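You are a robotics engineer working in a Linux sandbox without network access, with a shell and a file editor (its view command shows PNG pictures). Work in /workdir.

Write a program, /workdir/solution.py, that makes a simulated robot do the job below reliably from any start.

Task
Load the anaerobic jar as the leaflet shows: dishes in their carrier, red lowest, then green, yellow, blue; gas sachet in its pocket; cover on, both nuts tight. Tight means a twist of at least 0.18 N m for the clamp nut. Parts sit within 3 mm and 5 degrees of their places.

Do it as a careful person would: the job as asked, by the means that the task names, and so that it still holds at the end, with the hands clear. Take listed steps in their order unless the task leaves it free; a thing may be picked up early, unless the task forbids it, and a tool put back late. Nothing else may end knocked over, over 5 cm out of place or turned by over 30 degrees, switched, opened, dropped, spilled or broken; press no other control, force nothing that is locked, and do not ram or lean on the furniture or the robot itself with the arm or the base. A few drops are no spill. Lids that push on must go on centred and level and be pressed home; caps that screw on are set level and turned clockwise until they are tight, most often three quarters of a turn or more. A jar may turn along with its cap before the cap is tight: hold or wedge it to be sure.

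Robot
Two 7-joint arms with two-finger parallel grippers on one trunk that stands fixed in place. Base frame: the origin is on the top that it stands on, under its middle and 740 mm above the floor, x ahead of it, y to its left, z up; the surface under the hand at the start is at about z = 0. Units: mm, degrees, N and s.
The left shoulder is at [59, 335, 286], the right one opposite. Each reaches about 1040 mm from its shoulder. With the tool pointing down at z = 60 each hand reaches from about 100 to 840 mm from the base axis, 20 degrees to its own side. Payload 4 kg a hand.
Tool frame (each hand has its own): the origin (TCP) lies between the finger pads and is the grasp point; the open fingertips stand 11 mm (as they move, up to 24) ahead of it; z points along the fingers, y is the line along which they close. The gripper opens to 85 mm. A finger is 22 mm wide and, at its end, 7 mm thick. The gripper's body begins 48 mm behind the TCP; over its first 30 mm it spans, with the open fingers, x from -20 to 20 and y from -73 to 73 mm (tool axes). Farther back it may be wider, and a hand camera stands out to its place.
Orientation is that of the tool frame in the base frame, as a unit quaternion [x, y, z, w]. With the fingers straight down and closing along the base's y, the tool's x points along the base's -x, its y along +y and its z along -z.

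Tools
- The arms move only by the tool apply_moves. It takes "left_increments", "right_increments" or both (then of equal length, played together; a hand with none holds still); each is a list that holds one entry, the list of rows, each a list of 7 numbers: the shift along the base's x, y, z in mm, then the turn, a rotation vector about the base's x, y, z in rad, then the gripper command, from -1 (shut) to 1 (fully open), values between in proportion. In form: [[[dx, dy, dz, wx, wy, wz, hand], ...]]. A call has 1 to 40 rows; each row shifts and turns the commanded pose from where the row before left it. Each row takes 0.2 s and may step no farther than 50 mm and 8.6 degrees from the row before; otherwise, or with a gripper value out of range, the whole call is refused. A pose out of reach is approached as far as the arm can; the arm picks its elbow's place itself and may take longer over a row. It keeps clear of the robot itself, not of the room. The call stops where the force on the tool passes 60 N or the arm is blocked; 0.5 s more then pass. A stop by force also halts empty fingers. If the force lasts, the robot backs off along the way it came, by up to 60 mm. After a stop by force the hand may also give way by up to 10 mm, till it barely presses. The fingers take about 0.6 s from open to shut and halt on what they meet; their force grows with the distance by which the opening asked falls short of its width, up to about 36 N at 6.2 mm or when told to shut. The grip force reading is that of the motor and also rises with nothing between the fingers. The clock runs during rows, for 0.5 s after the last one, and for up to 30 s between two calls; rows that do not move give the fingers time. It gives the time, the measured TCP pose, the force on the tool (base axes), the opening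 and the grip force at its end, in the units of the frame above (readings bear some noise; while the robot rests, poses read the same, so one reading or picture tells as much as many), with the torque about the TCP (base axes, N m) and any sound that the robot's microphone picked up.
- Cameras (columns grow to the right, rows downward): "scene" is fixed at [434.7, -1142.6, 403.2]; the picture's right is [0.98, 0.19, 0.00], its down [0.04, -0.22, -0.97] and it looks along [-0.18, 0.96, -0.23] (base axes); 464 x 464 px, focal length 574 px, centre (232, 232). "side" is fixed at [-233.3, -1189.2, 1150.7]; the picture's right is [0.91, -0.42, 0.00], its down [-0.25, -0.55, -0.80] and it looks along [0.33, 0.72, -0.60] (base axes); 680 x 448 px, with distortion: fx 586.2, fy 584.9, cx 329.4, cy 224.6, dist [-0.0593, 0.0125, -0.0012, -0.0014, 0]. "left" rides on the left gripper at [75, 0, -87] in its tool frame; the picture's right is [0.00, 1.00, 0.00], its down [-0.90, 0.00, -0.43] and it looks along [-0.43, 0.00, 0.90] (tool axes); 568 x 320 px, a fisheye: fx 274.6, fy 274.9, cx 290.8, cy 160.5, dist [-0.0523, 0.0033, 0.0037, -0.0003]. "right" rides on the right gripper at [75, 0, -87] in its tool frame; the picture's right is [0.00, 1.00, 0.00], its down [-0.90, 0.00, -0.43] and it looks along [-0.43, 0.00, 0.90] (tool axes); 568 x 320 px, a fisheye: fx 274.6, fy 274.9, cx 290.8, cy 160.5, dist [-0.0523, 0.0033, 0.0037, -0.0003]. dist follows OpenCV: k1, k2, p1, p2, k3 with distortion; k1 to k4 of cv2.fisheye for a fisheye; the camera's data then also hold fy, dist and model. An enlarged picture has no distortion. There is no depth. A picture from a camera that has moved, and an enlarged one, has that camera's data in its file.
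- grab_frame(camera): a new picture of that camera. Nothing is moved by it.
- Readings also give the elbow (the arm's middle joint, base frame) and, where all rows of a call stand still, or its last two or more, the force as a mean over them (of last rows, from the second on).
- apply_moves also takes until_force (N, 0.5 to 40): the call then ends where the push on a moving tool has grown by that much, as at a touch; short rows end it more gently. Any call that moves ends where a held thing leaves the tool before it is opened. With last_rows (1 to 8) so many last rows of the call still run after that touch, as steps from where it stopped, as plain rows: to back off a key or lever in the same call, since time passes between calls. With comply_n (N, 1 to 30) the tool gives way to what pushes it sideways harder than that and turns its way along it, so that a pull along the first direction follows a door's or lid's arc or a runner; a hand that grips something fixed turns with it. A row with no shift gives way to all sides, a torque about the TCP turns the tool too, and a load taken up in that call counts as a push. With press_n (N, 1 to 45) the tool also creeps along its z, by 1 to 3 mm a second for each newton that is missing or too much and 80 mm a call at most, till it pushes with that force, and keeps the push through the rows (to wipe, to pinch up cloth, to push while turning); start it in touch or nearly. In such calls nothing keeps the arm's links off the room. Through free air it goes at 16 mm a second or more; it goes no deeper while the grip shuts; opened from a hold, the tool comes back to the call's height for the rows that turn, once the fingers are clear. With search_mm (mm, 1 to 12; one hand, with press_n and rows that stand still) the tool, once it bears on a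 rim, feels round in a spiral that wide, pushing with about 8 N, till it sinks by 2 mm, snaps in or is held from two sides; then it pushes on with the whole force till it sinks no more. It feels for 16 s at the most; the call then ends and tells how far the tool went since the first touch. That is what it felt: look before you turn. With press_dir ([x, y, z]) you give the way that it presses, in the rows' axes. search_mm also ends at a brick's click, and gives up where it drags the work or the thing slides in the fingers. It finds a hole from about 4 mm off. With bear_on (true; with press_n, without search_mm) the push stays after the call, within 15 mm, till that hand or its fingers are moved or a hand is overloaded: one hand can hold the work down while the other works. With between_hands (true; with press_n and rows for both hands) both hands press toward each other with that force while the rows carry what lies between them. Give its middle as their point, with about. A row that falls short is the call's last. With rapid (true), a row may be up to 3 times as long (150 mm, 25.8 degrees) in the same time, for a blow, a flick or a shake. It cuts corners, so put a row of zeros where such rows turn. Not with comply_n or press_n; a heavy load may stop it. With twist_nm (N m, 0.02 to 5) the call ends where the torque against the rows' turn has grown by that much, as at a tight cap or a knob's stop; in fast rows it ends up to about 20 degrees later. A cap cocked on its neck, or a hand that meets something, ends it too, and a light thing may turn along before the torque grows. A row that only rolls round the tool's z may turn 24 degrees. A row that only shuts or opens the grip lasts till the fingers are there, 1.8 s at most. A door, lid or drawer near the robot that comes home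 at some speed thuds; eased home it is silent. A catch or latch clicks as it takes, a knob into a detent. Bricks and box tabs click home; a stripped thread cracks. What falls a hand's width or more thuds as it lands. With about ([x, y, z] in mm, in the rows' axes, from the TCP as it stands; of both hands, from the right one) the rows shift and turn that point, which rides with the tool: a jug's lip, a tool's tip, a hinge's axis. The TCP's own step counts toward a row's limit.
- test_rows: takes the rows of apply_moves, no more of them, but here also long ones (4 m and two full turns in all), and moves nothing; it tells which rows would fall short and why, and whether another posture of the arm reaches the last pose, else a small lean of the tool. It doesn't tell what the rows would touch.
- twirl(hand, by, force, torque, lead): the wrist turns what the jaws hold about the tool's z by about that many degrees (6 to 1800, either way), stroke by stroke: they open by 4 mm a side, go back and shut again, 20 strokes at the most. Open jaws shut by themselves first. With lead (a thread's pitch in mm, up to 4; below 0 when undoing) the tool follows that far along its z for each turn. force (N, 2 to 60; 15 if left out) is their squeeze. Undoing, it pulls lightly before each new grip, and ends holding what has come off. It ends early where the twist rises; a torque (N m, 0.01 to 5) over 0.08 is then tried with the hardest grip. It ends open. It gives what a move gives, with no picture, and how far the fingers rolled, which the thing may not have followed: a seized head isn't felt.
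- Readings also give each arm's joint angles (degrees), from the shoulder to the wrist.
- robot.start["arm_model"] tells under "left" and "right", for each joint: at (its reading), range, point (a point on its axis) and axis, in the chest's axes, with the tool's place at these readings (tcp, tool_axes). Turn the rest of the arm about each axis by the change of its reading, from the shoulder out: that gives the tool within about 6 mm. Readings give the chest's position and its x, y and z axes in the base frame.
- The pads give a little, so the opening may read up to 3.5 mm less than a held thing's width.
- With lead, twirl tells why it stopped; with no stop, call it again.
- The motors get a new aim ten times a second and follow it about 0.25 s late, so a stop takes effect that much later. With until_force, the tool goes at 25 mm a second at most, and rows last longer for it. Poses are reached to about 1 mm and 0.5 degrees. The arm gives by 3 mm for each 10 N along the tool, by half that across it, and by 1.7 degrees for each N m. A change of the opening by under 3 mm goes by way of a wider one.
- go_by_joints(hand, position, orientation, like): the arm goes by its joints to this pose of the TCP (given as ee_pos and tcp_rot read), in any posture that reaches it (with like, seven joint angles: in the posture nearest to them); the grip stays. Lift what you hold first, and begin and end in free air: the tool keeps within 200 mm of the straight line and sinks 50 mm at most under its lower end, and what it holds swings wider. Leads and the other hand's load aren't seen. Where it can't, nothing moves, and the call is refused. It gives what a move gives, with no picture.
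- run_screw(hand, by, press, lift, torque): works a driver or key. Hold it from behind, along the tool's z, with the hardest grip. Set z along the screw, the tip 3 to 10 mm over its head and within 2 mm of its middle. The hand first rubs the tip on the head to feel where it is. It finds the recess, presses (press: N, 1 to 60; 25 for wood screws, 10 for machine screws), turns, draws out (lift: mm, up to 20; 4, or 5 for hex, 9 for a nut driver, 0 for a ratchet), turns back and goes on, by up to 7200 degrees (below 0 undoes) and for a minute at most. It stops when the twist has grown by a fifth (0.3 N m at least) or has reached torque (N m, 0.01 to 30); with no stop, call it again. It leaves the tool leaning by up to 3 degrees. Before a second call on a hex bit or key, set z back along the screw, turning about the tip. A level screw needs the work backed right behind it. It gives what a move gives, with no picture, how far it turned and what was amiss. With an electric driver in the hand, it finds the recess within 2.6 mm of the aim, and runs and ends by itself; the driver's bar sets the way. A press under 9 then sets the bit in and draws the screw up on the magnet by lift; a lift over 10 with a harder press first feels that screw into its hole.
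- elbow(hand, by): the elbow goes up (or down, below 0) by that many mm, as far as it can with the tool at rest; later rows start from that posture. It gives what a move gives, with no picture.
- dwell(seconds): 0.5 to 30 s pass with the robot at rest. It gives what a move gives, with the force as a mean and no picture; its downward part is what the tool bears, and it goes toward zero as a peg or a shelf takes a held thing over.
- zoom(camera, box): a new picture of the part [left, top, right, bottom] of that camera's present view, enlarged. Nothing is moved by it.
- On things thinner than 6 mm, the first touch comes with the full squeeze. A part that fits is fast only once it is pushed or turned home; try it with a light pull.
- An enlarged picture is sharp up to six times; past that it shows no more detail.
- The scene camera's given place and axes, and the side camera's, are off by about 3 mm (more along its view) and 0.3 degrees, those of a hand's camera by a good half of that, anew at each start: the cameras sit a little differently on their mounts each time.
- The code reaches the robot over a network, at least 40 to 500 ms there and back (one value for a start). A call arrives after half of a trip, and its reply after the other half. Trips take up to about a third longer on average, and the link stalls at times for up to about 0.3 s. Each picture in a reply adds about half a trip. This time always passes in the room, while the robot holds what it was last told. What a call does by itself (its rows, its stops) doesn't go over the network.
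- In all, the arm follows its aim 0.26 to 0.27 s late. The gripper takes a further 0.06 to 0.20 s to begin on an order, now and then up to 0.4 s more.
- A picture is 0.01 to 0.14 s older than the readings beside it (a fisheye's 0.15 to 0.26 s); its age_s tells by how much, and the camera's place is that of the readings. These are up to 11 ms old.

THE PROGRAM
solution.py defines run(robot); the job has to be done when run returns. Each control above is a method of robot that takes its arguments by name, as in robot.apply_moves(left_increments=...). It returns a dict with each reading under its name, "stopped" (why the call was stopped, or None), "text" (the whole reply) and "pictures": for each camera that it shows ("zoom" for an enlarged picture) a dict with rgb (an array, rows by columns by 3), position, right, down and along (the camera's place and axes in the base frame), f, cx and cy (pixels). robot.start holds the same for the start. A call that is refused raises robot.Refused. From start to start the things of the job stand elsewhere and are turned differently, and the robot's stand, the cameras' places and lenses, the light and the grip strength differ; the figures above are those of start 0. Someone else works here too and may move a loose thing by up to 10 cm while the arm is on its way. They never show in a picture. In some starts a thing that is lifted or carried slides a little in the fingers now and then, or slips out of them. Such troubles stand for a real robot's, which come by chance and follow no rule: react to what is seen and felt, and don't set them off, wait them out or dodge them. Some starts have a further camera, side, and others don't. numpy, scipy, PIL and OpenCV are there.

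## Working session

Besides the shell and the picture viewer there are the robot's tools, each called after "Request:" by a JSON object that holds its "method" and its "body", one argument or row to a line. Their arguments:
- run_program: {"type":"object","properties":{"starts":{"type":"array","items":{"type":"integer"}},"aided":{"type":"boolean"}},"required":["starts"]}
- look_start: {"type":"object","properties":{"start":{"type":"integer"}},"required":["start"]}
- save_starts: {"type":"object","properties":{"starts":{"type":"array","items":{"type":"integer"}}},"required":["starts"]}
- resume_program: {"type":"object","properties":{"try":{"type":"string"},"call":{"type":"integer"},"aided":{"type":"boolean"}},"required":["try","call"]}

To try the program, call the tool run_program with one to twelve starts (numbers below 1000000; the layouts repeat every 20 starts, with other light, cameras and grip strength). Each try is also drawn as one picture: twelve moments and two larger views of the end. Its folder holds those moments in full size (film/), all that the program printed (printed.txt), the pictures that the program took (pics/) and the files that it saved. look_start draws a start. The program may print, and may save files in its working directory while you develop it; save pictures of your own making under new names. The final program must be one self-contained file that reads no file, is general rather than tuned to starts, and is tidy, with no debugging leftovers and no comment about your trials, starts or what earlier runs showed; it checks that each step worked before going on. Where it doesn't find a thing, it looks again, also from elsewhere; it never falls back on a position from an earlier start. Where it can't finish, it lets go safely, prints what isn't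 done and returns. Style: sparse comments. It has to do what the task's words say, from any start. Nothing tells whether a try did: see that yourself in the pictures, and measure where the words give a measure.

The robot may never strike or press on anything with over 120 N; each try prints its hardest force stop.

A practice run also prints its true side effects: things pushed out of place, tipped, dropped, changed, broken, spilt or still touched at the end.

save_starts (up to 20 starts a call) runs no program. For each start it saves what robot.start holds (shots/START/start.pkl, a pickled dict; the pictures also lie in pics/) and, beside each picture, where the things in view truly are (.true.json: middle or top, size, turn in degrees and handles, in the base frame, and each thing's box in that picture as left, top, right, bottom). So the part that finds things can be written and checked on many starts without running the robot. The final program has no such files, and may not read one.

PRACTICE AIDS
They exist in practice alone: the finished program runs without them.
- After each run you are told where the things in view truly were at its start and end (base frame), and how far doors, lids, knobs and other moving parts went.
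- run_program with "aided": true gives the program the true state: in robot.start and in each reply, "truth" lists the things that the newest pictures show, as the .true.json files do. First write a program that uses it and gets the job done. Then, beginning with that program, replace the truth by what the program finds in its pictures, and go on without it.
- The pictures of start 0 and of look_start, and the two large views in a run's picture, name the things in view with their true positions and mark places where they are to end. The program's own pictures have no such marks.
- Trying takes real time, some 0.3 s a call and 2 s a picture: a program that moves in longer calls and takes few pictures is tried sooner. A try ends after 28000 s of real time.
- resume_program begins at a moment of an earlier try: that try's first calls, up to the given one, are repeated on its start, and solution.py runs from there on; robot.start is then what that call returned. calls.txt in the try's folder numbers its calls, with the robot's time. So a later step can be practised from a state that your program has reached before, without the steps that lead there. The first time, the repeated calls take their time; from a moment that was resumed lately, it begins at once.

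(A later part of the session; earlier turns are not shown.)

```bash
cd /workdir; mkdir -p dev; cat > dev/tab.py <<'E'
import pickle,json,glob
for i in range(20):
    s=pickle.load(open(f'shots/{i}/start.pkl','rb'))
    th={}
    for f in glob.glob(f'shots/{i}/pics/*.true.json'):
        for t in json.load(open(f))['things']:
            th[(t['name'],tuple(t['centre']))]=t
    print('==',i,'L',s['left_ee_pos'],'R',s['right_ee_pos'],list(s['pictures']), s['chest position'], 'scene',s['pictures']['scene']['position'])
    for k in sorted(th): print('   ',k[0],k[1],th[k]['size'],th[k]['yaw'],th[k]['foot_top_z'])
E
python3 dev/tab.py
```

```text
== 0 L [377.6, 504.2, 316.9] R [375.9, 15.7, 334.9] ['scene', 'right', 'left', 'side'] [-0.0, -0.0, 285.8] scene [  434.7 -1142.6   403.2]
    anaerobic jar (371.0, 59.0, 69.0) [188.0, 144.0, 138.0] 155.0 [0.0, 138.0]
    clamp nut (140.0, 117.0, 9.0) [26.0, 26.0, 17.0] 98.0 [0.0, 17.0]
    clamp nut (251.0, 247.0, 9.0) [26.0, 26.0, 17.0] -98.0 [0.0, 17.0]
    culture dish (129.0, 10.0, 8.0) [57.0, 57.0, 15.0] -147.0 [0.0, 15.0]
    culture dish (179.0, 298.0, 8.0) [57.0, 57.0, 15.0] -133.0 [0.0, 15.0]
    culture dish (216.0, 447.0, 8.0) [57.0, 57.0, 15.0] 126.0 [0.0, 15.0]
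    culture dish (314.0, 355.0, 8.0) [57.0, 57.0, 15.0] -22.0 [0.0, 15.0]
    dish carrier (332.0, 256.0, 50.0) [68.0, 75.0, 100.0] -156.0 [0.0, 100.0]
    gas sachet (197.0, -218.0, 53.0) [40.0, 8.0, 95.0] -112.0 [5.0, 100.0]
    jar cover (389.0, -190.0, 18.0) [190.0, 144.0, 36.0] -58.0 [0.0, 36.0]
    jar leaflet (645.0, 28.0, 133.0) [420.0, 193.0, 265.0] -82.0 [0.0, 265.0]
    sachet stand (197.0, -218.0, 15.0) [70.0, 50.0, 30.0] -112.0 [0.0, 30.0]
== 1 L [460.9, 425.0, 367.1] R [367.6, -79.5, 374.8] ['scene', 'right', 'left', 'side'] [-0.0, -0.0, 285.7] scene [ 217.5 -795.3  424.2]
    anaerobic jar (367.0, 107.0, 69.0) [188.0, 144.0, 138.0] 70.0 [0.0, 138.0]
    clamp nut (352.0, 295.0, 9.0) [26.0, 26.0, 17.0] 75.0 [0.0, 17.0]
    clamp nut (533.0, 51.0, 9.0) [26.0, 26.0, 17.0] -125.0 [0.0, 17.0]
    culture dish (172.0, 142.0, 8.0) [57.0, 57.0, 15.0] 13.0 [0.0, 15.0]
    culture dish (187.0, 264.0, 8.0) [57.0, 57.0, 15.0] -46.0 [0.0, 15.0]
    culture dish (190.0, -61.0, 8.0) [57.0, 57.0, 15.0] -26.0 [0.0, 15.0]
    culture dish (474.0, 337.0, 8.0) [57.0, 57.0, 15.0] -156.0 [0.0, 15.0]
    dish carrier (327.0, 389.0, 50.0) [68.0, 75.0, 100.0] -15.0 [0.0, 100.0]
    gas sachet (234.0, -192.0, 53.0) [40.0, 8.0, 95.0] -91.0 [5.0, 100.0]
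    jar cover (447.0, -190.0, 18.0) [190.0, 144.0, 36.0] -105.0 [0.0, 36.0]
    sachet stand (234.0, -192.0, 15.0) [70.0, 50.0, 30.0] -91.0 [0.0, 30.0]
== 2 L [538.2, 75.6, 329.4] R [457.7, -292.8, 327.5] ['scene', 'right', 'left', 'side'] [-0.1, -0.1, 285.6] scene [ 499.6 -787.3  547.8]
    airlock leaflet (619.0, -620.0, 133.0) [420.0, 193.0, 265.0] -90.0 [0.0, 265.0]
    anaerobic jar (381.0, -76.0, 69.0) [188.0, 144.0, 138.0] 176.0 [0.0, 138.0]
    clamp nut (167.0, -216.0, 9.0) [26.0, 26.0, 17.0] 100.0 [0.0, 17.0]
    clamp nut (365.0, 140.0, 9.0) [26.0, 26.0, 17.0] -137.0 [0.0, 17.0]
    culture dish (82.0, -218.0, 8.0) [57.0, 57.0, 15.0] 55.0 [0.0, 15.0]
    culture dish (128.0, 18.0, 8.0) [57.0, 57.0, 15.0] 98.0 [0.0, 15.0]
    culture dish (165.0, -124.0, 8.0) [57.0, 57.0, 15.0] 162.0 [0.0, 15.0]
    culture dish (307.0, 241.0, 8.0) [57.0, 57.0, 15.0] -67.0 [0.0, 15.0]
    dish carrier (79.0, 151.0, 50.0) [68.0, 75.0, 100.0] 147.0 [0.0, 100.0]
    float bell (320.0, -510.0, 18.0) [21.0, 21.0, 35.0] -90.0 [0.0, 35.0]
    gas sachet (246.0, -272.0, 53.0) [40.0, 8.0, 95.0] -75.0 [5.0, 100.0]
    jar cover (391.0, -283.0, 18.0) [190.0, 144.0, 36.0] -98.0 [0.0, 36.0]
    jar leaflet (639.0, -40.0, 133.0) [420.0, 193.0, 265.0] -94.0 [0.0, 265.0]
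    sachet stand (246.0, -272.0, 15.0) [70.0, 50.0, 30.0] -75.0 [0.0, 30.0]
== 3 L [467.3, 277.4, 342.0] R [365.3, -90.4, 376.2] ['scene', 'right', 'left', 'side'] [-0.1, -0.0, 285.8] scene [ -888.1 -1294.9   695.1]
    anaerobic jar (348.0, -30.0, 69.0) [188.0, 144.0, 138.0] -172.0 [0.0, 138.0]
    clamp nut (154.0, 71.0, 9.0) [26.0, 26.0, 17.0] 120.0 [0.0, 17.0]
    clamp nut (307.0, 102.0, 9.0) [26.0, 26.0, 17.0] -165.0 [0.0, 17.0]
    culture dish (25.0, 175.0, 8.0) [57.0, 57.0, 15.0] 38.0 [0.0, 15.0]
    culture dish (211.0, -234.0, 8.0) [57.0, 57.0, 15.0] -66.0 [0.0, 15.0]
    culture dish (264.0, 164.0, 8.0) [57.0, 57.0, 15.0] -3.0 [0.0, 15.0]
    culture dish (374.0, 326.0, 8.0) [57.0, 57.0, 15.0] -109.0 [0.0, 15.0]
    dish carrier (135.0, -27.0, 50.0) [68.0, 75.0, 100.0] 130.0 [0.0, 100.0]
    gas sachet (167.0, -338.0, 53.0) [40.0, 8.0, 95.0] -95.0 [5.0, 100.0]
    jar cover (378.0, -325.0, 18.0) [190.0, 144.0, 36.0] -56.0 [0.0, 36.0]
    jar leaflet (648.0, -134.0, 133.0) [420.0, 193.0, 265.0] -91.0 [0.0, 265.0]
== 4 L [495.0, 473.5, 355.7] R [376.2, -6.5, 284.1] ['scene', 'right', 'left', 'side'] [-0.1, 0.1, 285.9] scene [  158.1 -1091.6   584.3]
    anaerobic jar (444.0, 69.0, 69.0) [188.0, 144.0, 138.0] 177.0 [0.0, 138.0]
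    clamp nut (264.0, 88.0, 9.0) [26.0, 26.0, 17.0] -8.0 [0.0, 17.0]
    clamp nut (312.0, 147.0, 9.0) [26.0, 26.0, 17.0] -50.0 [0.0, 17.0]
    culture dish (156.0, -28.0, 8.0) [57.0, 57.0, 15.0] -137.0 [0.0, 15.0]
    culture dish (318.0, 362.0, 8.0) [57.0, 57.0, 15.0] 97.0 [0.0, 15.0]
    culture dish (329.0, 217.0, 8.0) [57.0, 57.0, 15.0] 3.0 [0.0, 15.0]
    culture dish (448.0, 292.0, 8.0) [57.0, 57.0, 15.0] 42.0 [0.0, 15.0]
    dish carrier (137.0, 145.0, 50.0) [68.0, 75.0, 100.0] -59.0 [0.0, 100.0]
    float bell (370.0, -360.0, 18.0) [21.0, 21.0, 35.0] -90.0 [0.0, 35.0]
    gas sachet (208.0, -176.0, 53.0) [40.0, 8.0, 95.0] -101.0 [5.0, 100.0]
    jar cover (426.0, -163.0, 18.0) [190.0, 144.0, 36.0] 109.0 [0.0, 36.0]
    jar leaflet (694.0, 80.0, 133.0) [420.0, 193.0, 265.0] -96.0 [0.0, 265.0]
    sachet stand (208.0, -176.0, 15.0) [70.0, 50.0, 30.0] -101.0 [0.0, 30.0]
== 5 L [481.8, 251.6, 307.5] R [363.0, -98.9, 382.3] ['scene', 'right', 'left', 'side'] [0.1, 0.1, 285.8] scene [  212.4 -1263.9   537. ]
    anaerobic jar (349.0, 13.0, 69.0) [188.0, 144.0, 138.0] -84.0 [0.0, 138.0]
    clamp nut (94.0, 9.0, 9.0) [26.0, 26.0, 17.0] -84.0 [0.0, 17.0]
    clamp nut (271.0, 170.0, 9.0) [26.0, 26.0, 17.0] -96.0 [0.0, 17.0]
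    culture dish (179.0, 18.0, 8.0) [57.0, 57.0, 15.0] -155.0 [0.0, 15.0]
    culture dish (202.0, 317.0, 8.0) [57.0, 57.0, 15.0] 160.0 [0.0, 15.0]
    culture dish (289.0, -203.0, 8.0) [57.0, 57.0, 15.0] -100.0 [0.0, 15.0]
    culture dish (491.0, 144.0, 8.0) [57.0, 57.0, 15.0] 72.0 [0.0, 15.0]
    dish carrier (163.0, 176.0, 50.0) [68.0, 75.0, 100.0] 143.0 [0.0, 100.0]
    gas sachet (251.0, -308.0, 53.0) [40.0, 8.0, 95.0] -118.0 [5.0, 100.0]
    jar cover (449.0, -294.0, 18.0) [190.0, 144.0, 36.0] -84.0 [0.0, 36.0]
    jar leaflet (707.0, -26.0, 133.0) [420.0, 193.0, 265.0] -96.0 [0.0, 265.0]
    sachet stand (251.0, -308.0, 15.0) [70.0, 50.0, 30.0] -118.0 [0.0, 30.0]
== 6 L [422.6, 540.8, 383.4] R [376.3, -5.9, 310.0] ['scene', 'right', 'left', 'side'] [0.1, -0.0, 285.9] scene [ 158.9 -763.8  330.9]
    anaerobic jar (436.0, 204.0, 69.0) [188.0, 144.0, 138.0] -51.0 [0.0, 138.0]
    clamp nut (176.0, -31.0, 9.0) [26.0, 26.0, 17.0] 61.0 [0.0, 17.0]
    clamp nut (458.0, 5.0, 9.0) [26.0, 26.0, 17.0] 52.0 [0.0, 17.0]
    culture dish (134.0, 233.0, 8.0) [57.0, 57.0, 15.0] -165.0 [0.0, 15.0]
    culture dish (151.0, 437.0, 8.0) [57.0, 57.0, 15.0] 20.0 [0.0, 15.0]
    culture dish (186.0, 45.0, 8.0) [57.0, 57.0, 15.0] 10.0 [0.0, 15.0]
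    culture dish (433.0, 425.0, 8.0) [57.0, 57.0, 15.0] -145.0 [0.0, 15.0]
    dish carrier (264.0, 359.0, 50.0) [68.0, 75.0, 100.0] 11.0 [0.0, 100.0]
    gas sachet (290.0, -204.0, 53.0) [40.0, 8.0, 95.0] -93.0 [5.0, 100.0]
    jar cover (448.0, -175.0, 18.0) [190.0, 144.0, 36.0] -176.0 [0.0, 36.0]
    jar leaflet (703.0, 42.0, 133.0) [420.0, 193.0, 265.0] -91.0 [0.0, 265.0]
    sachet stand (290.0, -204.0, 15.0) [70.0, 50.0, 30.0] -93.0 [0.0, 30.0]
== 7 L [448.5, 307.1, 293.8] R [362.4, -101.1, 360.7] ['scene', 'right', 'left', 'side'] [-0.0, -0.1, 285.8] scene [ 210.7 -857.   327.3]
    anaerobic jar (360.0, 50.0, 69.0) [188.0, 144.0, 138.0] -90.0 [0.0, 138.0]
    clamp nut (200.0, 74.0, 9.0) [26.0, 26.0, 17.0] 85.0 [0.0, 17.0]
    clamp nut (215.0, 345.0, 9.0) [26.0, 26.0, 17.0] 88.0 [0.0, 17.0]
    culture dish (58.0, 125.0, 8.0) [57.0, 57.0, 15.0] -154.0 [0.0, 15.0]
    culture dish (201.0, -67.0, 8.0) [57.0, 57.0, 15.0] -167.0 [0.0, 15.0]
    culture dish (275.0, 277.0, 8.0) [57.0, 57.0, 15.0] 104.0 [0.0, 15.0]
    culture dish (533.0, 133.0, 8.0) [57.0, 57.0, 15.0] 176.0 [0.0, 15.0]
    dish carrier (431.0, 220.0, 50.0) [68.0, 75.0, 100.0] 3.0 [0.0, 100.0]
    gas sachet (201.0, -202.0, 53.0) [40.0, 8.0, 95.0] -115.0 [5.0, 100.0]
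    jar cover (429.0, -189.0, 18.0) [190.0, 144.0, 36.0] -62.0 [0.0, 36.0]
    jar leaflet (694.0, -72.0, 133.0) [420.0, 193.0, 265.0] -85.0 [0.0, 265.0]
    sachet stand (201.0, -202.0, 15.0) [70.0, 50.0, 30.0] -115.0 [0.0, 30.0]
== 8 L [422.5, 428.5, 358.1] R [374.6, 34.6, 354.3] ['scene', 'right', 'left', 'side'] [-0.0, -0.1, 285.7] scene [ 594.8 -706.2  485.1]
    anaerobic jar (300.0, 86.0, 69.0) [188.0, 144.0, 138.0] -93.0 [0.0, 138.0]
    clamp nut (117.0, -82.0, 9.0) [26.0, 26.0, 17.0] -166.0 [0.0, 17.0]
    clamp nut (185.0, 219.0, 9.0) [26.0, 26.0, 17.0] -126.0 [0.0, 17.0]
    culture dish (101.0, 8.0, 8.0) [57.0, 57.0, 15.0] -153.0 [0.0, 15.0]
    culture dish (166.0, 308.0, 8.0) [57.0, 57.0, 15.0] 153.0 [0.0, 15.0]
    culture dish (206.0, -60.0, 8.0) [57.0, 57.0, 15.0] -78.0 [0.0, 15.0]
    culture dish (305.0, 292.0, 8.0) [57.0, 57.0, 15.0] 2.0 [0.0, 15.0]
    dish carrier (467.0, 100.0, 50.0) [68.0, 75.0, 100.0] -48.0 [0.0, 100.0]
    gas sachet (182.0, -232.0, 53.0) [40.0, 8.0, 95.0] -122.0 [5.0, 100.0]
    jar cover (394.0, -191.0, 18.0) [190.0, 144.0, 36.0] 59.0 [0.0, 36.0]
    jar leaflet (662.0, 60.0, 133.0) [420.0, 193.0, 265.0] -88.0 [0.0, 265.0]
== 9 L [432.9, 453.8, 370.8] R [372.1, -55.3, 382.9] ['scene', 'right', 'left', 'side'] [0.1, -0.1, 285.6] scene [  216.2 -1128.4   476.8]
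    anaerobic jar (459.0, 85.0, 69.0) [188.0, 144.0, 138.0] -95.0 [0.0, 138.0]
    clamp nut (170.0, 74.0, 9.0) [26.0, 26.0, 17.0] 157.0 [0.0, 17.0]
    clamp nut (222.0, -74.0, 9.0) [26.0, 26.0, 17.0] 86.0 [0.0, 17.0]
    culture dish (221.0, 267.0, 8.0) [57.0, 57.0, 15.0] -174.0 [0.0, 15.0]
    culture dish (286.0, -32.0, 8.0) [57.0, 57.0, 15.0] 1.0 [0.0, 15.0]
    culture dish (430.0, 397.0, 8.0) [57.0, 57.0, 15.0] -60.0 [0.0, 15.0]
    culture dish (456.0, 279.0, 8.0) [57.0, 57.0, 15.0] -91.0 [0.0, 15.0]
    dish carrier (314.0, 145.0, 50.0) [68.0, 75.0, 100.0] -174.0 [0.0, 100.0]
    gas sachet (272.0, -183.0, 53.0) [40.0, 8.0, 95.0] -84.0 [5.0, 100.0]
    jar cover (438.0, -171.0, 18.0) [190.0, 144.0, 36.0] -104.0 [0.0, 36.0]
    jar leaflet (654.0, 29.0, 133.0) [420.0, 193.0, 265.0] -90.0 [0.0, 265.0]
    sachet stand (272.0, -183.0, 15.0) [70.0, 50.0, 30.0] -84.0 [0.0, 30.0]
== 10 L [411.6, 204.9, 303.9] R [435.3, -148.8, 318.3] ['scene', 'right', 'left', 'side'] [0.1, -0.1, 285.6] scene [ 685.6 -733.2  521. ]
    anaerobic jar (427.0, 9.0, 69.0) [188.0, 144.0, 138.0] -88.0 [0.0, 138.0]
    clamp nut (129.0, 81.0, 9.0) [26.0, 26.0, 17.0] -156.0 [0.0, 17.0]
    clamp nut (290.0, -2.0, 9.0) [26.0, 26.0, 17.0] -88.0 [0.0, 17.0]
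    culture dish (136.0, 218.0, 8.0) [57.0, 57.0, 15.0] -172.0 [0.0, 15.0]
    culture dish (235.0, -68.0, 8.0) [57.0, 57.0, 15.0] 3.0 [0.0, 15.0]
    culture dish (272.0, 99.0, 8.0) [57.0, 57.0, 15.0] -140.0 [0.0, 15.0]
    culture dish (511.0, 285.0, 8.0) [57.0, 57.0, 15.0] 62.0 [0.0, 15.0]
    dish carrier (393.0, 210.0, 50.0) [68.0, 75.0, 100.0] 81.0 [0.0, 100.0]
    float bell (370.0, -460.0, 18.0) [21.0, 21.0, 35.0] -90.0 [0.0, 35.0]
    gas sachet (159.0, -224.0, 53.0) [40.0, 8.0, 95.0] -74.0 [5.0, 100.0]
    jar cover (459.0, -203.0, 18.0) [190.0, 144.0, 36.0] 92.0 [0.0, 36.0]
    jar leaflet (677.0, -22.0, 133.0) [420.0, 193.0, 265.0] -81.0 [0.0, 265.0]
    sachet stand (159.0, -224.0, 15.0) [70.0, 50.0, 30.0] -74.0 [0.0, 30.0]
== 11 L [409.7, 208.3, 345.1] R [472.2, -269.0, 326.0] ['scene', 'right', 'left', 'side'] [-0.1, 0.1, 285.9] scene [ 159.5 -930.3  565.4]
    anaerobic jar (331.0, -30.0, 69.0) [188.0, 144.0, 138.0] -88.0 [0.0, 138.0]
    clamp nut (207.0, -21.0, 9.0) [26.0, 26.0, 17.0] 15.0 [0.0, 17.0]
    clamp nut (218.0, -93.0, 9.0) [26.0, 26.0, 17.0] 141.0 [0.0, 17.0]
    culture dish (149.0, 113.0, 8.0) [57.0, 57.0, 15.0] 112.0 [0.0, 15.0]
    culture dish (197.0, 262.0, 8.0) [57.0, 57.0, 15.0] -112.0 [0.0, 15.0]
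    culture dish (488.0, 54.0, 8.0) [57.0, 57.0, 15.0] -154.0 [0.0, 15.0]
    culture dish (513.0, -48.0, 8.0) [57.0, 57.0, 15.0] -143.0 [0.0, 15.0]
    dish carrier (399.0, 217.0, 50.0) [68.0, 75.0, 100.0] -119.0 [0.0, 100.0]
    float bell (370.0, -510.0, 18.0) [21.0, 21.0, 35.0] -90.0 [0.0, 35.0]
    gas sachet (257.0, -331.0, 53.0) [40.0, 8.0, 95.0] -125.0 [5.0, 100.0]
    jar cover (429.0, -366.0, 18.0) [190.0, 144.0, 36.0] 122.0 [0.0, 36.0]
    jar leaflet (682.0, -124.0, 133.0) [420.0, 193.0, 265.0] -91.0 [0.0, 265.0]
    sachet stand (257.0, -331.0, 15.0) [70.0, 50.0, 30.0] -125.0 [0.0, 30.0]
== 12 L [445.3, 113.9, 317.0] R [381.0, -257.9, 376.7] ['scene', 'right', 'left', 'side'] [-0.1, 0.2, 285.7] scene [  228.6 -1152.4   638.6]
    anaerobic jar (318.0, -47.0, 69.0) [188.0, 144.0, 138.0] 24.0 [0.0, 138.0]
    clamp nut (470.0, -4.0, 9.0) [26.0, 26.0, 17.0] -45.0 [0.0, 17.0]
    clamp nut (471.0, -140.0, 9.0) [26.0, 26.0, 17.0] -102.0 [0.0, 17.0]
    culture dish (127.0, 14.0, 8.0) [57.0, 57.0, 15.0] -37.0 [0.0, 15.0]
    culture dish (239.0, 111.0, 8.0) [57.0, 57.0, 15.0] 176.0 [0.0, 15.0]
    culture dish (255.0, 325.0, 8.0) [57.0, 57.0, 15.0] -14.0 [0.0, 15.0]
    culture dish (328.0, 190.0, 8.0) [57.0, 57.0, 15.0] 77.0 [0.0, 15.0]
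    dish carrier (519.0, 88.0, 50.0) [68.0, 75.0, 100.0] 18.0 [0.0, 100.0]
    float bell (370.0, -460.0, 18.0) [21.0, 21.0, 35.0] -90.0 [0.0, 35.0]
    gas sachet (235.0, -256.0, 53.0) [40.0, 8.0, 95.0] -113.0 [5.0, 100.0]
    jar cover (450.0, -289.0, 18.0) [190.0, 144.0, 36.0] 84.0 [0.0, 36.0]
    jar leaflet (692.0, -7.0, 133.0) [420.0, 193.0, 265.0] -95.0 [0.0, 265.0]
    sachet stand (235.0, -256.0, 15.0) [70.0, 50.0, 30.0] -113.0 [0.0, 30.0]
== 13 L [433.8, 327.7, 279.6] R [368.5, -75.7, 349.1] ['scene', 'right', 'left', 'side'] [-0.1, -0.2, 285.8] scene [ 193.5 -792.9  428.8]
    anaerobic jar (321.0, 37.0, 69.0) [188.0, 144.0, 138.0] -89.0 [0.0, 138.0]
    clamp nut (130.0, -28.0, 9.0) [26.0, 26.0, 17.0] 163.0 [0.0, 17.0]
    clamp nut (206.0, -20.0, 9.0) [26.0, 26.0, 17.0] 15.0 [0.0, 17.0]
    culture dish (157.0, 286.0, 8.0) [57.0, 57.0, 15.0] -176.0 [0.0, 15.0]
    culture dish (223.0, -151.0, 8.0) [57.0, 57.0, 15.0] 96.0 [0.0, 15.0]
    culture dish (260.0, 458.0, 8.0) [57.0, 57.0, 15.0] 111.0 [0.0, 15.0]
    culture dish (267.0, 226.0, 8.0) [57.0, 57.0, 15.0] 38.0 [0.0, 15.0]
    dish carrier (393.0, 210.0, 50.0) [68.0, 75.0, 100.0] 51.0 [0.0, 100.0]
    gas sachet (250.0, -275.0, 53.0) [40.0, 8.0, 95.0] -103.0 [5.0, 100.0]
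    jar cover (402.0, -211.0, 18.0) [190.0, 144.0, 36.0] -69.0 [0.0, 36.0]
    jar leaflet (636.0, -54.0, 133.0) [420.0, 193.0, 265.0] -90.0 [0.0, 265.0]
    sachet stand (250.0, -275.0, 15.0) [70.0, 50.0, 30.0] -103.0 [0.0, 30.0]
== 14 L [349.9, 520.3, 356.9] R [376.3, 2.8, 376.7] ['scene', 'right', 'left', 'side'] [0.0, -0.1, 285.9] scene [-262.7 -379.2  467.4]
    anaerobic jar (425.0, 134.0, 69.0) [188.0, 144.0, 138.0] -89.0 [0.0, 138.0]
    clamp nut (195.0, 141.0, 9.0) [26.0, 26.0, 17.0] -117.0 [0.0, 17.0]
    clamp nut (274.0, 191.0, 9.0) [26.0, 26.0, 17.0] 128.0 [0.0, 17.0]
    culture dish (34.0, 158.0, 8.0) [57.0, 57.0, 15.0] -38.0 [0.0, 15.0]
    culture dish (326.0, 336.0, 8.0) [57.0, 57.0, 15.0] -19.0 [0.0, 15.0]
    culture dish (463.0, 342.0, 8.0) [57.0, 57.0, 15.0] 102.0 [0.0, 15.0]
    culture dish (594.0, 514.0, 8.0) [57.0, 57.0, 15.0] 52.0 [0.0, 15.0]
    dish carrier (210.0, 377.0, 50.0) [68.0, 75.0, 100.0] -37.0 [0.0, 100.0]
    gas sachet (146.0, 198.0, 53.0) [40.0, 8.0, 95.0] -107.0 [5.0, 100.0]
    jar cover (228.0, -81.0, 18.0) [190.0, 144.0, 36.0] -126.0 [0.0, 36.0]
    jar leaflet (575.0, -116.0, 133.0) [420.0, 193.0, 265.0] -128.0 [0.0, 265.0]
== 15 L [371.0, 271.5, 345.5] R [369.0, -72.5, 368.2] ['scene', 'right', 'left', 'side'] [0.1, -0.1, 285.7] scene [ 621.9 -694.9  476.3]
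    anaerobic jar (381.0, 25.0, 69.0) [188.0, 144.0, 138.0] 112.0 [0.0, 138.0]
    clamp nut (148.0, -51.0, 9.0) [26.0, 26.0, 17.0] -97.0 [0.0, 17.0]
    clamp nut (220.0, 255.0, 9.0) [26.0, 26.0, 17.0] 16.0 [0.0, 17.0]
    culture dish (164.0, 166.0, 8.0) [57.0, 57.0, 15.0] -114.0 [0.0, 15.0]
    culture dish (219.0, 44.0, 8.0) [57.0, 57.0, 15.0] 61.0 [0.0, 15.0]
    culture dish (292.0, 224.0, 8.0) [57.0, 57.0, 15.0] -54.0 [0.0, 15.0]
    culture dish (507.0, 219.0, 8.0) [57.0, 57.0, 15.0] -23.0 [0.0, 15.0]
    dish carrier (331.0, 423.0, 50.0) [68.0, 75.0, 100.0] 180.0 [0.0, 100.0]
    gas sachet (168.0, -191.0, 53.0) [40.0, 8.0, 95.0] -58.0 [5.0, 100.0]
    jar cover (383.0, -237.0, 18.0) [190.0, 144.0, 36.0] 27.0 [0.0, 36.0]
    jar leaflet (672.0, 14.0, 133.0) [420.0, 193.0, 265.0] -90.0 [0.0, 265.0]
    sachet stand (168.0, -191.0, 15.0) [70.0, 50.0, 30.0] -58.0 [0.0, 30.0]
== 16 L [383.8, 253.4, 307.6] R [453.7, -73.5, 344.8] ['scene', 'right', 'left', 'side'] [-0.0, 0.0, 285.8] scene [ 624.4 -818.7  459. ]
    anaerobic jar (326.0, -7.0, 69.0) [188.0, 144.0, 138.0] 172.0 [0.0, 138.0]
    clamp nut (128.0, -125.0, 9.0) [26.0, 26.0, 17.0] 126.0 [0.0, 17.0]
    clamp nut (377.0, 264.0, 9.0) [26.0, 26.0, 17.0] 174.0 [0.0, 17.0]
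    culture dish (80.0, 194.0, 8.0) [57.0, 57.0, 15.0] -44.0 [0.0, 15.0]
    culture dish (106.0, 106.0, 8.0) [57.0, 57.0, 15.0] -82.0 [0.0, 15.0]
    culture dish (187.0, 193.0, 8.0) [57.0, 57.0, 15.0] 116.0 [0.0, 15.0]
    culture dish (366.0, -146.0, 8.0) [57.0, 57.0, 15.0] 20.0 [0.0, 15.0]
    dish carrier (303.0, 187.0, 50.0) [68.0, 75.0, 100.0] -72.0 [0.0, 100.0]
    gas sachet (45.0, -167.0, 53.0) [40.0, 8.0, 95.0] -61.0 [5.0, 100.0]
    jar cover (336.0, -319.0, 18.0) [190.0, 144.0, 36.0] -34.0 [0.0, 36.0]
    jar leaflet (610.0, -65.0, 133.0) [420.0, 193.0, 265.0] -93.0 [0.0, 265.0]
== 17 L [453.1, 404.3, 370.9] R [374.5, -38.2, 328.2] ['scene', 'right', 'left', 'side'] [-0.0, 0.0, 285.8] scene [ 296.9 -856.6  563. ]
    anaerobic jar (449.0, -83.0, 69.0) [188.0, 144.0, 138.0] -173.0 [0.0, 138.0]
    clamp nut (178.0, -295.0, 9.0) [26.0, 26.0, 17.0] 102.0 [0.0, 17.0]
    clamp nut (391.0, 221.0, 9.0) [26.0, 26.0, 17.0] -22.0 [0.0, 17.0]
    culture dish (62.0, -112.0, 8.0) [57.0, 57.0, 15.0] -34.0 [0.0, 15.0]
    culture dish (208.0, 411.0, 8.0) [57.0, 57.0, 15.0] -125.0 [0.0, 15.0]
    culture dish (268.0, 205.0, 8.0) [57.0, 57.0, 15.0] -89.0 [0.0, 15.0]
    culture dish (288.0, -47.0, 8.0) [57.0, 57.0, 15.0] 90.0 [0.0, 15.0]
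    dish carrier (404.0, 321.0, 50.0) [68.0, 75.0, 100.0] -78.0 [0.0, 100.0]
    gas sachet (299.0, -164.0, 53.0) [40.0, 8.0, 95.0] -103.0 [5.0, 100.0]
    jar cover (461.0, -306.0, 18.0) [190.0, 144.0, 36.0] -83.0 [0.0, 36.0]
    jar leaflet (682.0, -107.0, 133.0) [420.0, 193.0, 265.0] -88.0 [0.0, 265.0]
    sachet stand (299.0, -164.0, 15.0) [70.0, 50.0, 30.0] -103.0 [0.0, 30.0]
== 18 L [421.4, 184.4, 335.1] R [433.2, -153.5, 359.9] ['scene', 'right', 'left', 'side'] [0.2, -0.1, 285.8] scene [ 227.4 -941.7  345.6]
    anaerobic jar (361.0, -16.0, 69.0) [188.0, 144.0, 138.0] -5.0 [0.0, 138.0]
    clamp nut (180.0, -155.0, 9.0) [26.0, 26.0, 17.0] 1.0 [0.0, 17.0]
    clamp nut (213.0, 62.0, 9.0) [26.0, 26.0, 17.0] -55.0 [0.0, 17.0]
    culture dish (119.0, 23.0, 8.0) [57.0, 57.0, 15.0] 86.0 [0.0, 15.0]
    culture dish (120.0, -75.0, 8.0) [57.0, 57.0, 15.0] 113.0 [0.0, 15.0]
    culture dish (150.0, 216.0, 8.0) [57.0, 57.0, 15.0] -140.0 [0.0, 15.0]
    culture dish (348.0, 195.0, 8.0) [57.0, 57.0, 15.0] 37.0 [0.0, 15.0]
    dish carrier (536.0, 173.0, 50.0) [68.0, 75.0, 100.0] 71.0 [0.0, 100.0]
    gas sachet (262.0, -327.0, 53.0) [40.0, 8.0, 95.0] -108.0 [5.0, 100.0]
    jar cover (423.0, -247.0, 18.0) [190.0, 144.0, 36.0] -12.0 [0.0, 36.0]
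    jar leaflet (657.0, -150.0, 133.0) [420.0, 193.0, 265.0] -86.0 [0.0, 265.0]
    sachet stand (262.0, -327.0, 15.0) [70.0, 50.0, 30.0] -108.0 [0.0, 30.0]
== 19 L [411.5, 205.6, 339.5] R [422.3, -182.3, 326.2] ['scene', 'right', 'left', 'side'] [-0.0, 0.1, 285.5] scene [  384.4 -1170.2   687.5]
    anaerobic jar (398.0, -47.0, 69.0) [188.0, 144.0, 138.0] 170.0 [0.0, 138.0]
    clamp nut (224.0, 97.0, 9.0) [26.0, 26.0, 17.0] -73.0 [0.0, 17.0]
    clamp nut (259.0, -91.0, 9.0) [26.0, 26.0, 17.0] 111.0 [0.0, 17.0]
    culture dish (116.0, -194.0, 8.0) [57.0, 57.0, 15.0] -29.0 [0.0, 15.0]
    culture dish (140.0, 23.0, 8.0) [57.0, 57.0, 15.0] -148.0 [0.0, 15.0]
    culture dish (336.0, 273.0, 8.0) [57.0, 57.0, 15.0] 34.0 [0.0, 15.0]
    culture dish (343.0, 126.0, 8.0) [57.0, 57.0, 15.0] 174.0 [0.0, 15.0]
    dish carrier (485.0, 103.0, 50.0) [68.0, 75.0, 100.0] -171.0 [0.0, 100.0]
    gas sachet (210.0, -261.0, 53.0) [40.0, 8.0, 95.0] -84.0 [5.0, 100.0]
    jar cover (402.0, -275.0, 18.0) [190.0, 144.0, 36.0] 119.0 [0.0, 36.0]
    jar leaflet (632.0, -178.0, 133.0) [420.0, 193.0, 265.0] -89.0 [0.0, 265.0]
    sachet stand (210.0, -261.0, 15.0) [70.0, 50.0, 30.0] -84.0 [0.0, 30.0]
```

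```bash
cd /workdir; cat > solution.py <<'E'
import numpy as np
from scipy.spatial.transform import Rotation as R
from PIL import Image
def run(robot):
    r=robot.start
    def save(r,name,key):
        Image.fromarray(np.asarray(r['pictures'][key]['rgb'],dtype=np.uint8)).save(name+'.png')
        print(name,{k:v for k,v in r['pictures'][key].items() if k!='rgb'})
    # tilt the right hand toward the leaflet
    rows=[[ -10,0,5,0,-0.1,0,1]]*5
    r=robot.apply_moves(right_increments=[rows])
    print(r['text'], list(r['pictures']))
    r=robot.grab_frame(camera='right'); save(r,'a','right'); print(r['text'])
    r=robot.zoom(camera='right',box=[130,20,440,220]); save(r,'z0','zoom'); print(r['text'])
    r=robot.zoom(camera='side',box=[360,125,500,285]); save(r,'z1','zoom')
    r=robot.zoom(camera='scene',box=[265,215,355,305]); save(r,'z2','zoom')
    r=robot.zoom(camera='scene',box=[265,285,355,375]); save(r,'z3','zoom')
    r=robot.zoom(camera='scene',box=[160,260,250,350]); save(r,'z4','zoom')
    r=robot.zoom(camera='left',box=[80,10,220,110]); save(r,'z5','zoom')
E
```

```text
(no output)
```

Request:
{"method": "run_program", "body": {
  "starts": [0],
  "aided": true
}}

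```text
start 0: the program ran to its end; ended at 5 s after 8 calls; force stops 0; side effects: none; picture: runs/002_start0/film.png
truly, at the start (base frame, mm): anaerobic jar middle [371.0, 59.0, 69.0], turned 155.0 degrees; dish carrier middle [332.0, 256.0, 50.0], turned -156.0 degrees; culture dish middle [179.0, 298.0, 8.0], turned -133.0 degrees; culture dish middle [314.0, 355.0, 8.0], turned -22.0 degrees; culture dish middle [216.0, 447.0, 8.0], turned 126.0 degrees; culture dish middle [129.0, 10.0, 8.0], turned -147.0 degrees; gas sachet middle [197.0, -218.0, 53.0], turned -112.0 degrees; jar cover middle [389.0, -190.0, 18.0], turned -58.0 degrees; clamp nut middle [251.0, 247.0, 9.0], turned -98.0 degrees; clamp nut middle [140.0, 117.0, 9.0], turned 98.0 degrees; jar leaflet middle [645.0, 28.0, 133.0], turned -82.0 degrees; sachet stand middle [197.0, -218.0, 15.0], turned -112.0 degrees
truly, at the end (base frame, mm): anaerobic jar middle [371.0, 59.0, 69.0], turned 155.0 degrees; dish carrier middle [332.0, 256.0, 50.0], turned -156.0 degrees; culture dish middle [179.0, 298.0, 8.0], turned -133.0 degrees; culture dish middle [314.0, 355.0, 8.0], turned -22.0 degrees; culture dish middle [216.0, 447.0, 8.0], turned 126.0 degrees; culture dish middle [129.0, 10.0, 8.0], turned -147.0 degrees; gas sachet middle [197.0, -218.0, 53.0], turned -112.0 degrees; jar cover middle [389.0, -190.0, 18.0], turned -58.0 degrees; clamp nut middle [251.0, 247.0, 9.0], turned -98.0 degrees; clamp nut middle [140.0, 117.0, 9.0], turned 98.0 degrees; jar leaflet middle [645.0, 28.0, 133.0], turned -82.0 degrees; sachet stand middle [197.0, -218.0, 15.0], turned -112.0 degrees
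t: [0.0, 1.0, 0.0, 0.0]
left_ft_force: [-0.1, 0.8, 0.2]
left_wrist_torque: [0.0, -0.01, -0.01]
left_width: 85.4
left_grasp_force: 0.1
left_joint angles: [-6.9, 7.8, 25.6, 96.9, -3.5, 76.1, -146.9]
left_elbow: [117.8, 343.9, 700.9]
right_ee_pos: [326.6, 16.6, 360.8]
right_tcp_rot: [0.0, 0.968, 0.001, 0.249]
right_ft_force: [0.1, 0.4, -0.4]
right_wrist_torque: [-0.05, -0.03, -0.03]
right_width: 85.2
right_grasp_force: 0.1
right_joint angles: [68.9, 8.2, -2.5, 94.8, 29.6, 69.7, 99.9]
right_elbow: [85.7, -277.1, 704.2]
right joints allow a turn about the tool's z of: [280.0, -70.0]
chest position: [-0.0, -0.0, 285.8]
chest axes: [[1.0, 0.0, 0.0], [0.0, 1.0, 0.0], [0.0, 0.0, 1.0]] []
a {'position': array([218.9,  17.2, 400.5]), 'right': array([-4.e-04,  1.e+00,  4.e-04]), 'down': array([ 5.827e-01, -1.000e-04,  8.126e-01]), 'along': array([ 8.126e-01,  6.000e-04, -5.827e-01]), 'f': 274.6, 'cx': 290.8, 'cy': 160.5, 'fy': 274.9, 'dist': array([-0.0523,  0.0033,  0.0037, -0.0003]), 'model': 'fisheye', 'age_s': 0.211}
taken
z0 {'position': array([219.1,  17.2, 400.5]), 'right': array([ 0.,  1., -0.]), 'down': array([0.5835, 0.    , 0.8121]), 'along': array([ 0.8121, -0.    , -0.5835]), 'f': 382.9, 'cx': 298.3, 'cy': 365.0, 'age_s': 0.205}
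1.39 times; it has an f, cx and cy of its own
z1 {'position': array([ -233.3, -1189.2,  1150.7]), 'right': array([ 0.908 , -0.4189,  0.    ]), 'down': array([-0.2531, -0.5487, -0.7968]), 'along': array([ 0.3338,  0.7235, -0.6042]), 'f': 1629.6, 'cx': 58.3, 'cy': 279.3, 'age_s': 0.098}
z2 {'position': array([  434.7, -1142.6,   403.2]), 'right': array([0.9826, 0.1858, 0.    ]), 'down': array([ 0.0419, -0.2217, -0.9742]), 'along': array([-0.181 ,  0.9572, -0.2256]), 'f': 2958.2, 'cx': -170.1, 'cy': 87.6, 'age_s': 0.101}
z3 {'position': array([  434.7, -1142.6,   403.2]), 'right': array([0.9826, 0.1858, 0.    ]), 'down': array([ 0.0419, -0.2217, -0.9742]), 'along': array([-0.181 ,  0.9572, -0.2256]), 'f': 2958.2, 'cx': -170.1, 'cy': -273.2, 'age_s': 0.092}
z4 {'position': array([  434.7, -1142.6,   403.2]), 'right': array([0.9826, 0.1858, 0.    ]), 'down': array([ 0.0419, -0.2217, -0.9742]), 'along': array([-0.181 ,  0.9572, -0.2256]), 'f': 2958.2, 'cx': 371.2, 'cy': -144.4, 'age_s': 0.103}
z5 {'position': array([302.6, 504. , 404.7]), 'right': array([1.e-04, 1.e+00, 8.e-04]), 'down': array([ 9.024e-01, -5.000e-04,  4.309e-01]), 'along': array([ 4.309e-01,  7.000e-04, -9.024e-01]), 'f': 589.2, 'cx': 726.1, 'cy': 599.2, 'age_s': 0.2}
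```

```bash
cd /workdir; ls -R runs | head -60; cat runs/002_start0/calls.txt; python3 -c "
from PIL import Image
import glob
for f in sorted(glob.glob('runs/002_start0/*.png')): print(f, Image.open(f).size)"
```

```text
runs:
002_start0

runs/002_start0:
a.png
calls.txt
film
film.png
pics
printed.txt
solution.py
z0.png
z1.png
z2.png
z3.png
z4.png
z5.png

runs/002_start0/film:
00_0s.png
01_0s.png
02_0s.png
03_0s.png
04_0s.png
05_0s.png
06_5s.png
07_5s.png
08_5s.png
09_5s.png
10_5s.png
11_5s.png

runs/002_start0/pics:
000_left.json
000_left.png
000_right.json
000_right.png
000_scene.json
000_scene.png
000_side.json
000_side.png
002_right.json
002_right.png
003_zoom.json
003_zoom.png
004_zoom.json
004_zoom.png
005_zoom.json
005_zoom.png
006_zoom.json
006_zoom.png
007_zoom.json
007_zoom.png
008_zoom.json
008_zoom.png
1 1.7 s apply_moves
2 1.8 s grab_frame
3 2.2 s zoom
4 2.6 s zoom
5 3.1 s zoom
6 3.6 s zoom
7 4.0 s zoom
8 4.4 s zoom
runs/002_start0/a.png (568, 320)
runs/002_start0/film.png (1280, 1000)
runs/002_start0/z0.png (568, 568)
runs/002_start0/z1.png (680, 449)
runs/002_start0/z2.png (464, 464)
runs/002_start0/z3.png (464, 464)
runs/002_start0/z4.png (464, 464)
runs/002_start0/z5.png (568, 568)
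```

View /workdir/runs/002_start0/z0.png

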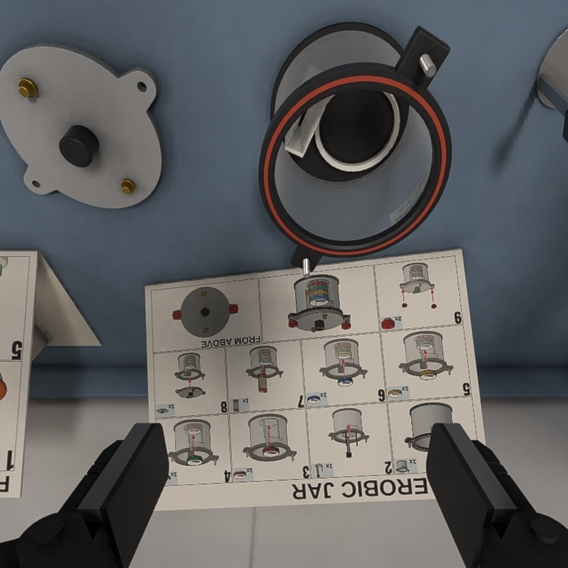

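View /workdir/runs/002_start0/film.png

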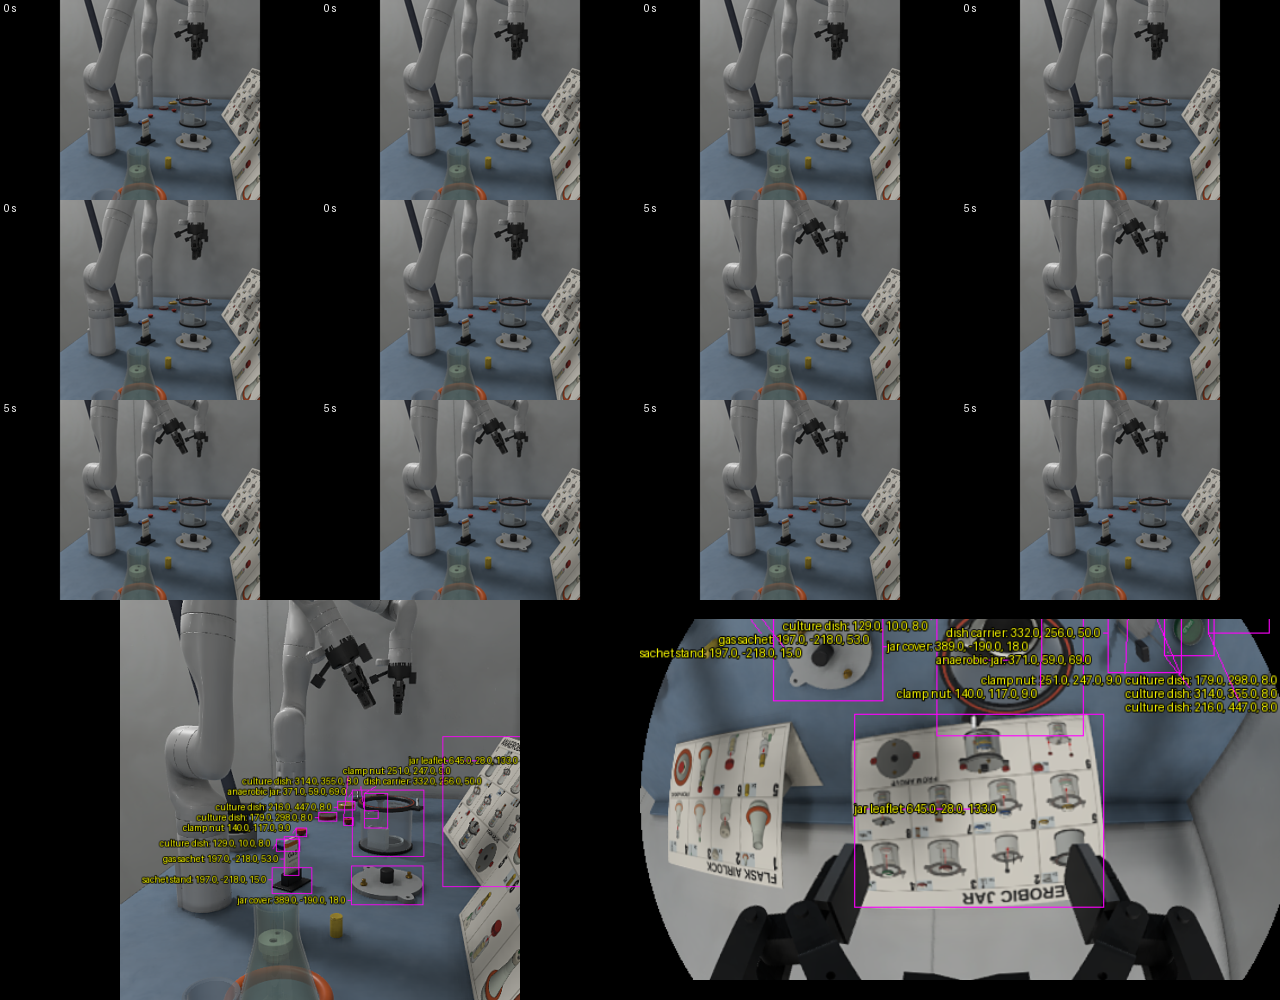

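```bash
cd /workdir; cat > solution.py <<'E'
import numpy as np, pickle
from scipy.spatial.transform import Rotation as R
from PIL import Image
def run(robot):
    r=robot.start
    def save(r,name,key):
        Image.fromarray(np.asarray(r['pictures'][key]['rgb'],dtype=np.uint8)).save(name+'.png')
    rows=[[ 10,0,0,0,-0.06,0,1]]*5
    r=robot.apply_moves(right_increments=[rows])
    r=robot.grab_frame(camera='right'); save(r,'a','right')
    p=r['pictures']['right']
    import cv2
    def proj(X):
        d=np.array(X)-p['position']; v=np.array([d@p['right'],d@p['down'],d@p['along']])
        th=np.arctan2(np.hypot(v[0],v[1]),v[2]); k=p['dist']
        td=th*(1+k[0]*th**2+k[1]*th**4)
        return np.array([p['cx'],p['cy']])+p['f']*td*v[:2]/np.hypot(v[0],v[1])
    c=np.array([645,28,0.]); a=np.radians(-82); ux=np.array([np.cos(a),np.sin(a),0]); uy=np.array([-np.sin(a),np.cos(a),0])
    k=0
    for t in [0.75,0.46,0.17]:
        for s in [-150,-50,50,150]:
            X=c+ux*s+uy*(-96+t*192)+[0,0,265*t]
            u=proj(X)
            r=robot.zoom(camera='right',box=[int(u[0]-42),int(u[1]-42),int(u[0]+42),int(u[1]+42)]); save(r,f'p{k}','zoom'); k+=1
E
```

```text
(no output)
```

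Request:
{"method": "run_program", "body": {
  "starts": [0]
}}

```text
start 0: the program ran to its end; ended at 8 s after 14 calls; force stops 0; side effects: none; picture: runs/003_start0/film.png
truly, at the start (base frame, mm): anaerobic jar middle [371.0, 59.0, 69.0], turned 155.0 degrees; dish carrier middle [332.0, 256.0, 50.0], turned -156.0 degrees; culture dish middle [179.0, 298.0, 8.0], turned -133.0 degrees; culture dish middle [314.0, 355.0, 8.0], turned -22.0 degrees; culture dish middle [216.0, 447.0, 8.0], turned 126.0 degrees; culture dish middle [129.0, 10.0, 8.0], turned -147.0 degrees; gas sachet middle [197.0, -218.0, 53.0], turned -112.0 degrees; jar cover middle [389.0, -190.0, 18.0], turned -58.0 degrees; clamp nut middle [251.0, 247.0, 9.0], turned -98.0 degrees; clamp nut middle [140.0, 117.0, 9.0], turned 98.0 degrees; jar leaflet middle [645.0, 28.0, 133.0], turned -82.0 degrees; sachet stand middle [197.0, -218.0, 15.0], turned -112.0 degrees
truly, at the end (base frame, mm): anaerobic jar middle [371.0, 59.0, 69.0], turned 155.0 degrees; dish carrier middle [332.0, 256.0, 50.0], turned -156.0 degrees; culture dish middle [179.0, 298.0, 8.0], turned -133.0 degrees; culture dish middle [314.0, 355.0, 8.0], turned -22.0 degrees; culture dish middle [216.0, 447.0, 8.0], turned 126.0 degrees; culture dish middle [129.0, 10.0, 8.0], turned -147.0 degrees; gas sachet middle [197.0, -218.0, 53.0], turned -112.0 degrees; jar cover middle [389.0, -190.0, 18.0], turned -58.0 degrees; clamp nut middle [251.0, 247.0, 9.0], turned -98.0 degrees; clamp nut middle [140.0, 117.0, 9.0], turned 98.0 degrees; jar leaflet middle [645.0, 28.0, 133.0], turned -82.0 degrees
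```

```bash
cd /workdir; cat > dev/mont.py <<'E'
import sys
from PIL import Image, ImageDraw
def mont(files,out,cols=3,size=None,rot=0,label=False):
    ims=[Image.open(f).convert('RGB').rotate(rot) for f in files]
    if size: ims=[i.resize((size,int(size*i.size[1]/i.size[0])),Image.LANCZOS) for i in ims]
    w=max(i.size[0] for i in ims); h=max(i.size[1] for i in ims)
    rows=(len(ims)+cols-1)//cols
    M=Image.new('RGB',(w*cols,h*rows))
    for k,i in enumerate(ims):
        if label: ImageDraw.Draw(i).text((3,3),files[k].split('/',1)[-1][-40:],fill=(255,255,0))
        M.paste(i,(k%cols*w,k//cols*h))
    M.save(out)
if __name__=='__main__':
    mont(sys.argv[4:],sys.argv[1],int(sys.argv[2]),int(sys.argv[3]) or None,label=True)
E
python3 -c "
import sys; sys.path.insert(0,'dev')
from mont import mont
mont([f'runs/003_start0/p{k}.png' for k in range(12)],'pics/m.png',4,450,180)"
```

```text
(no output)
```

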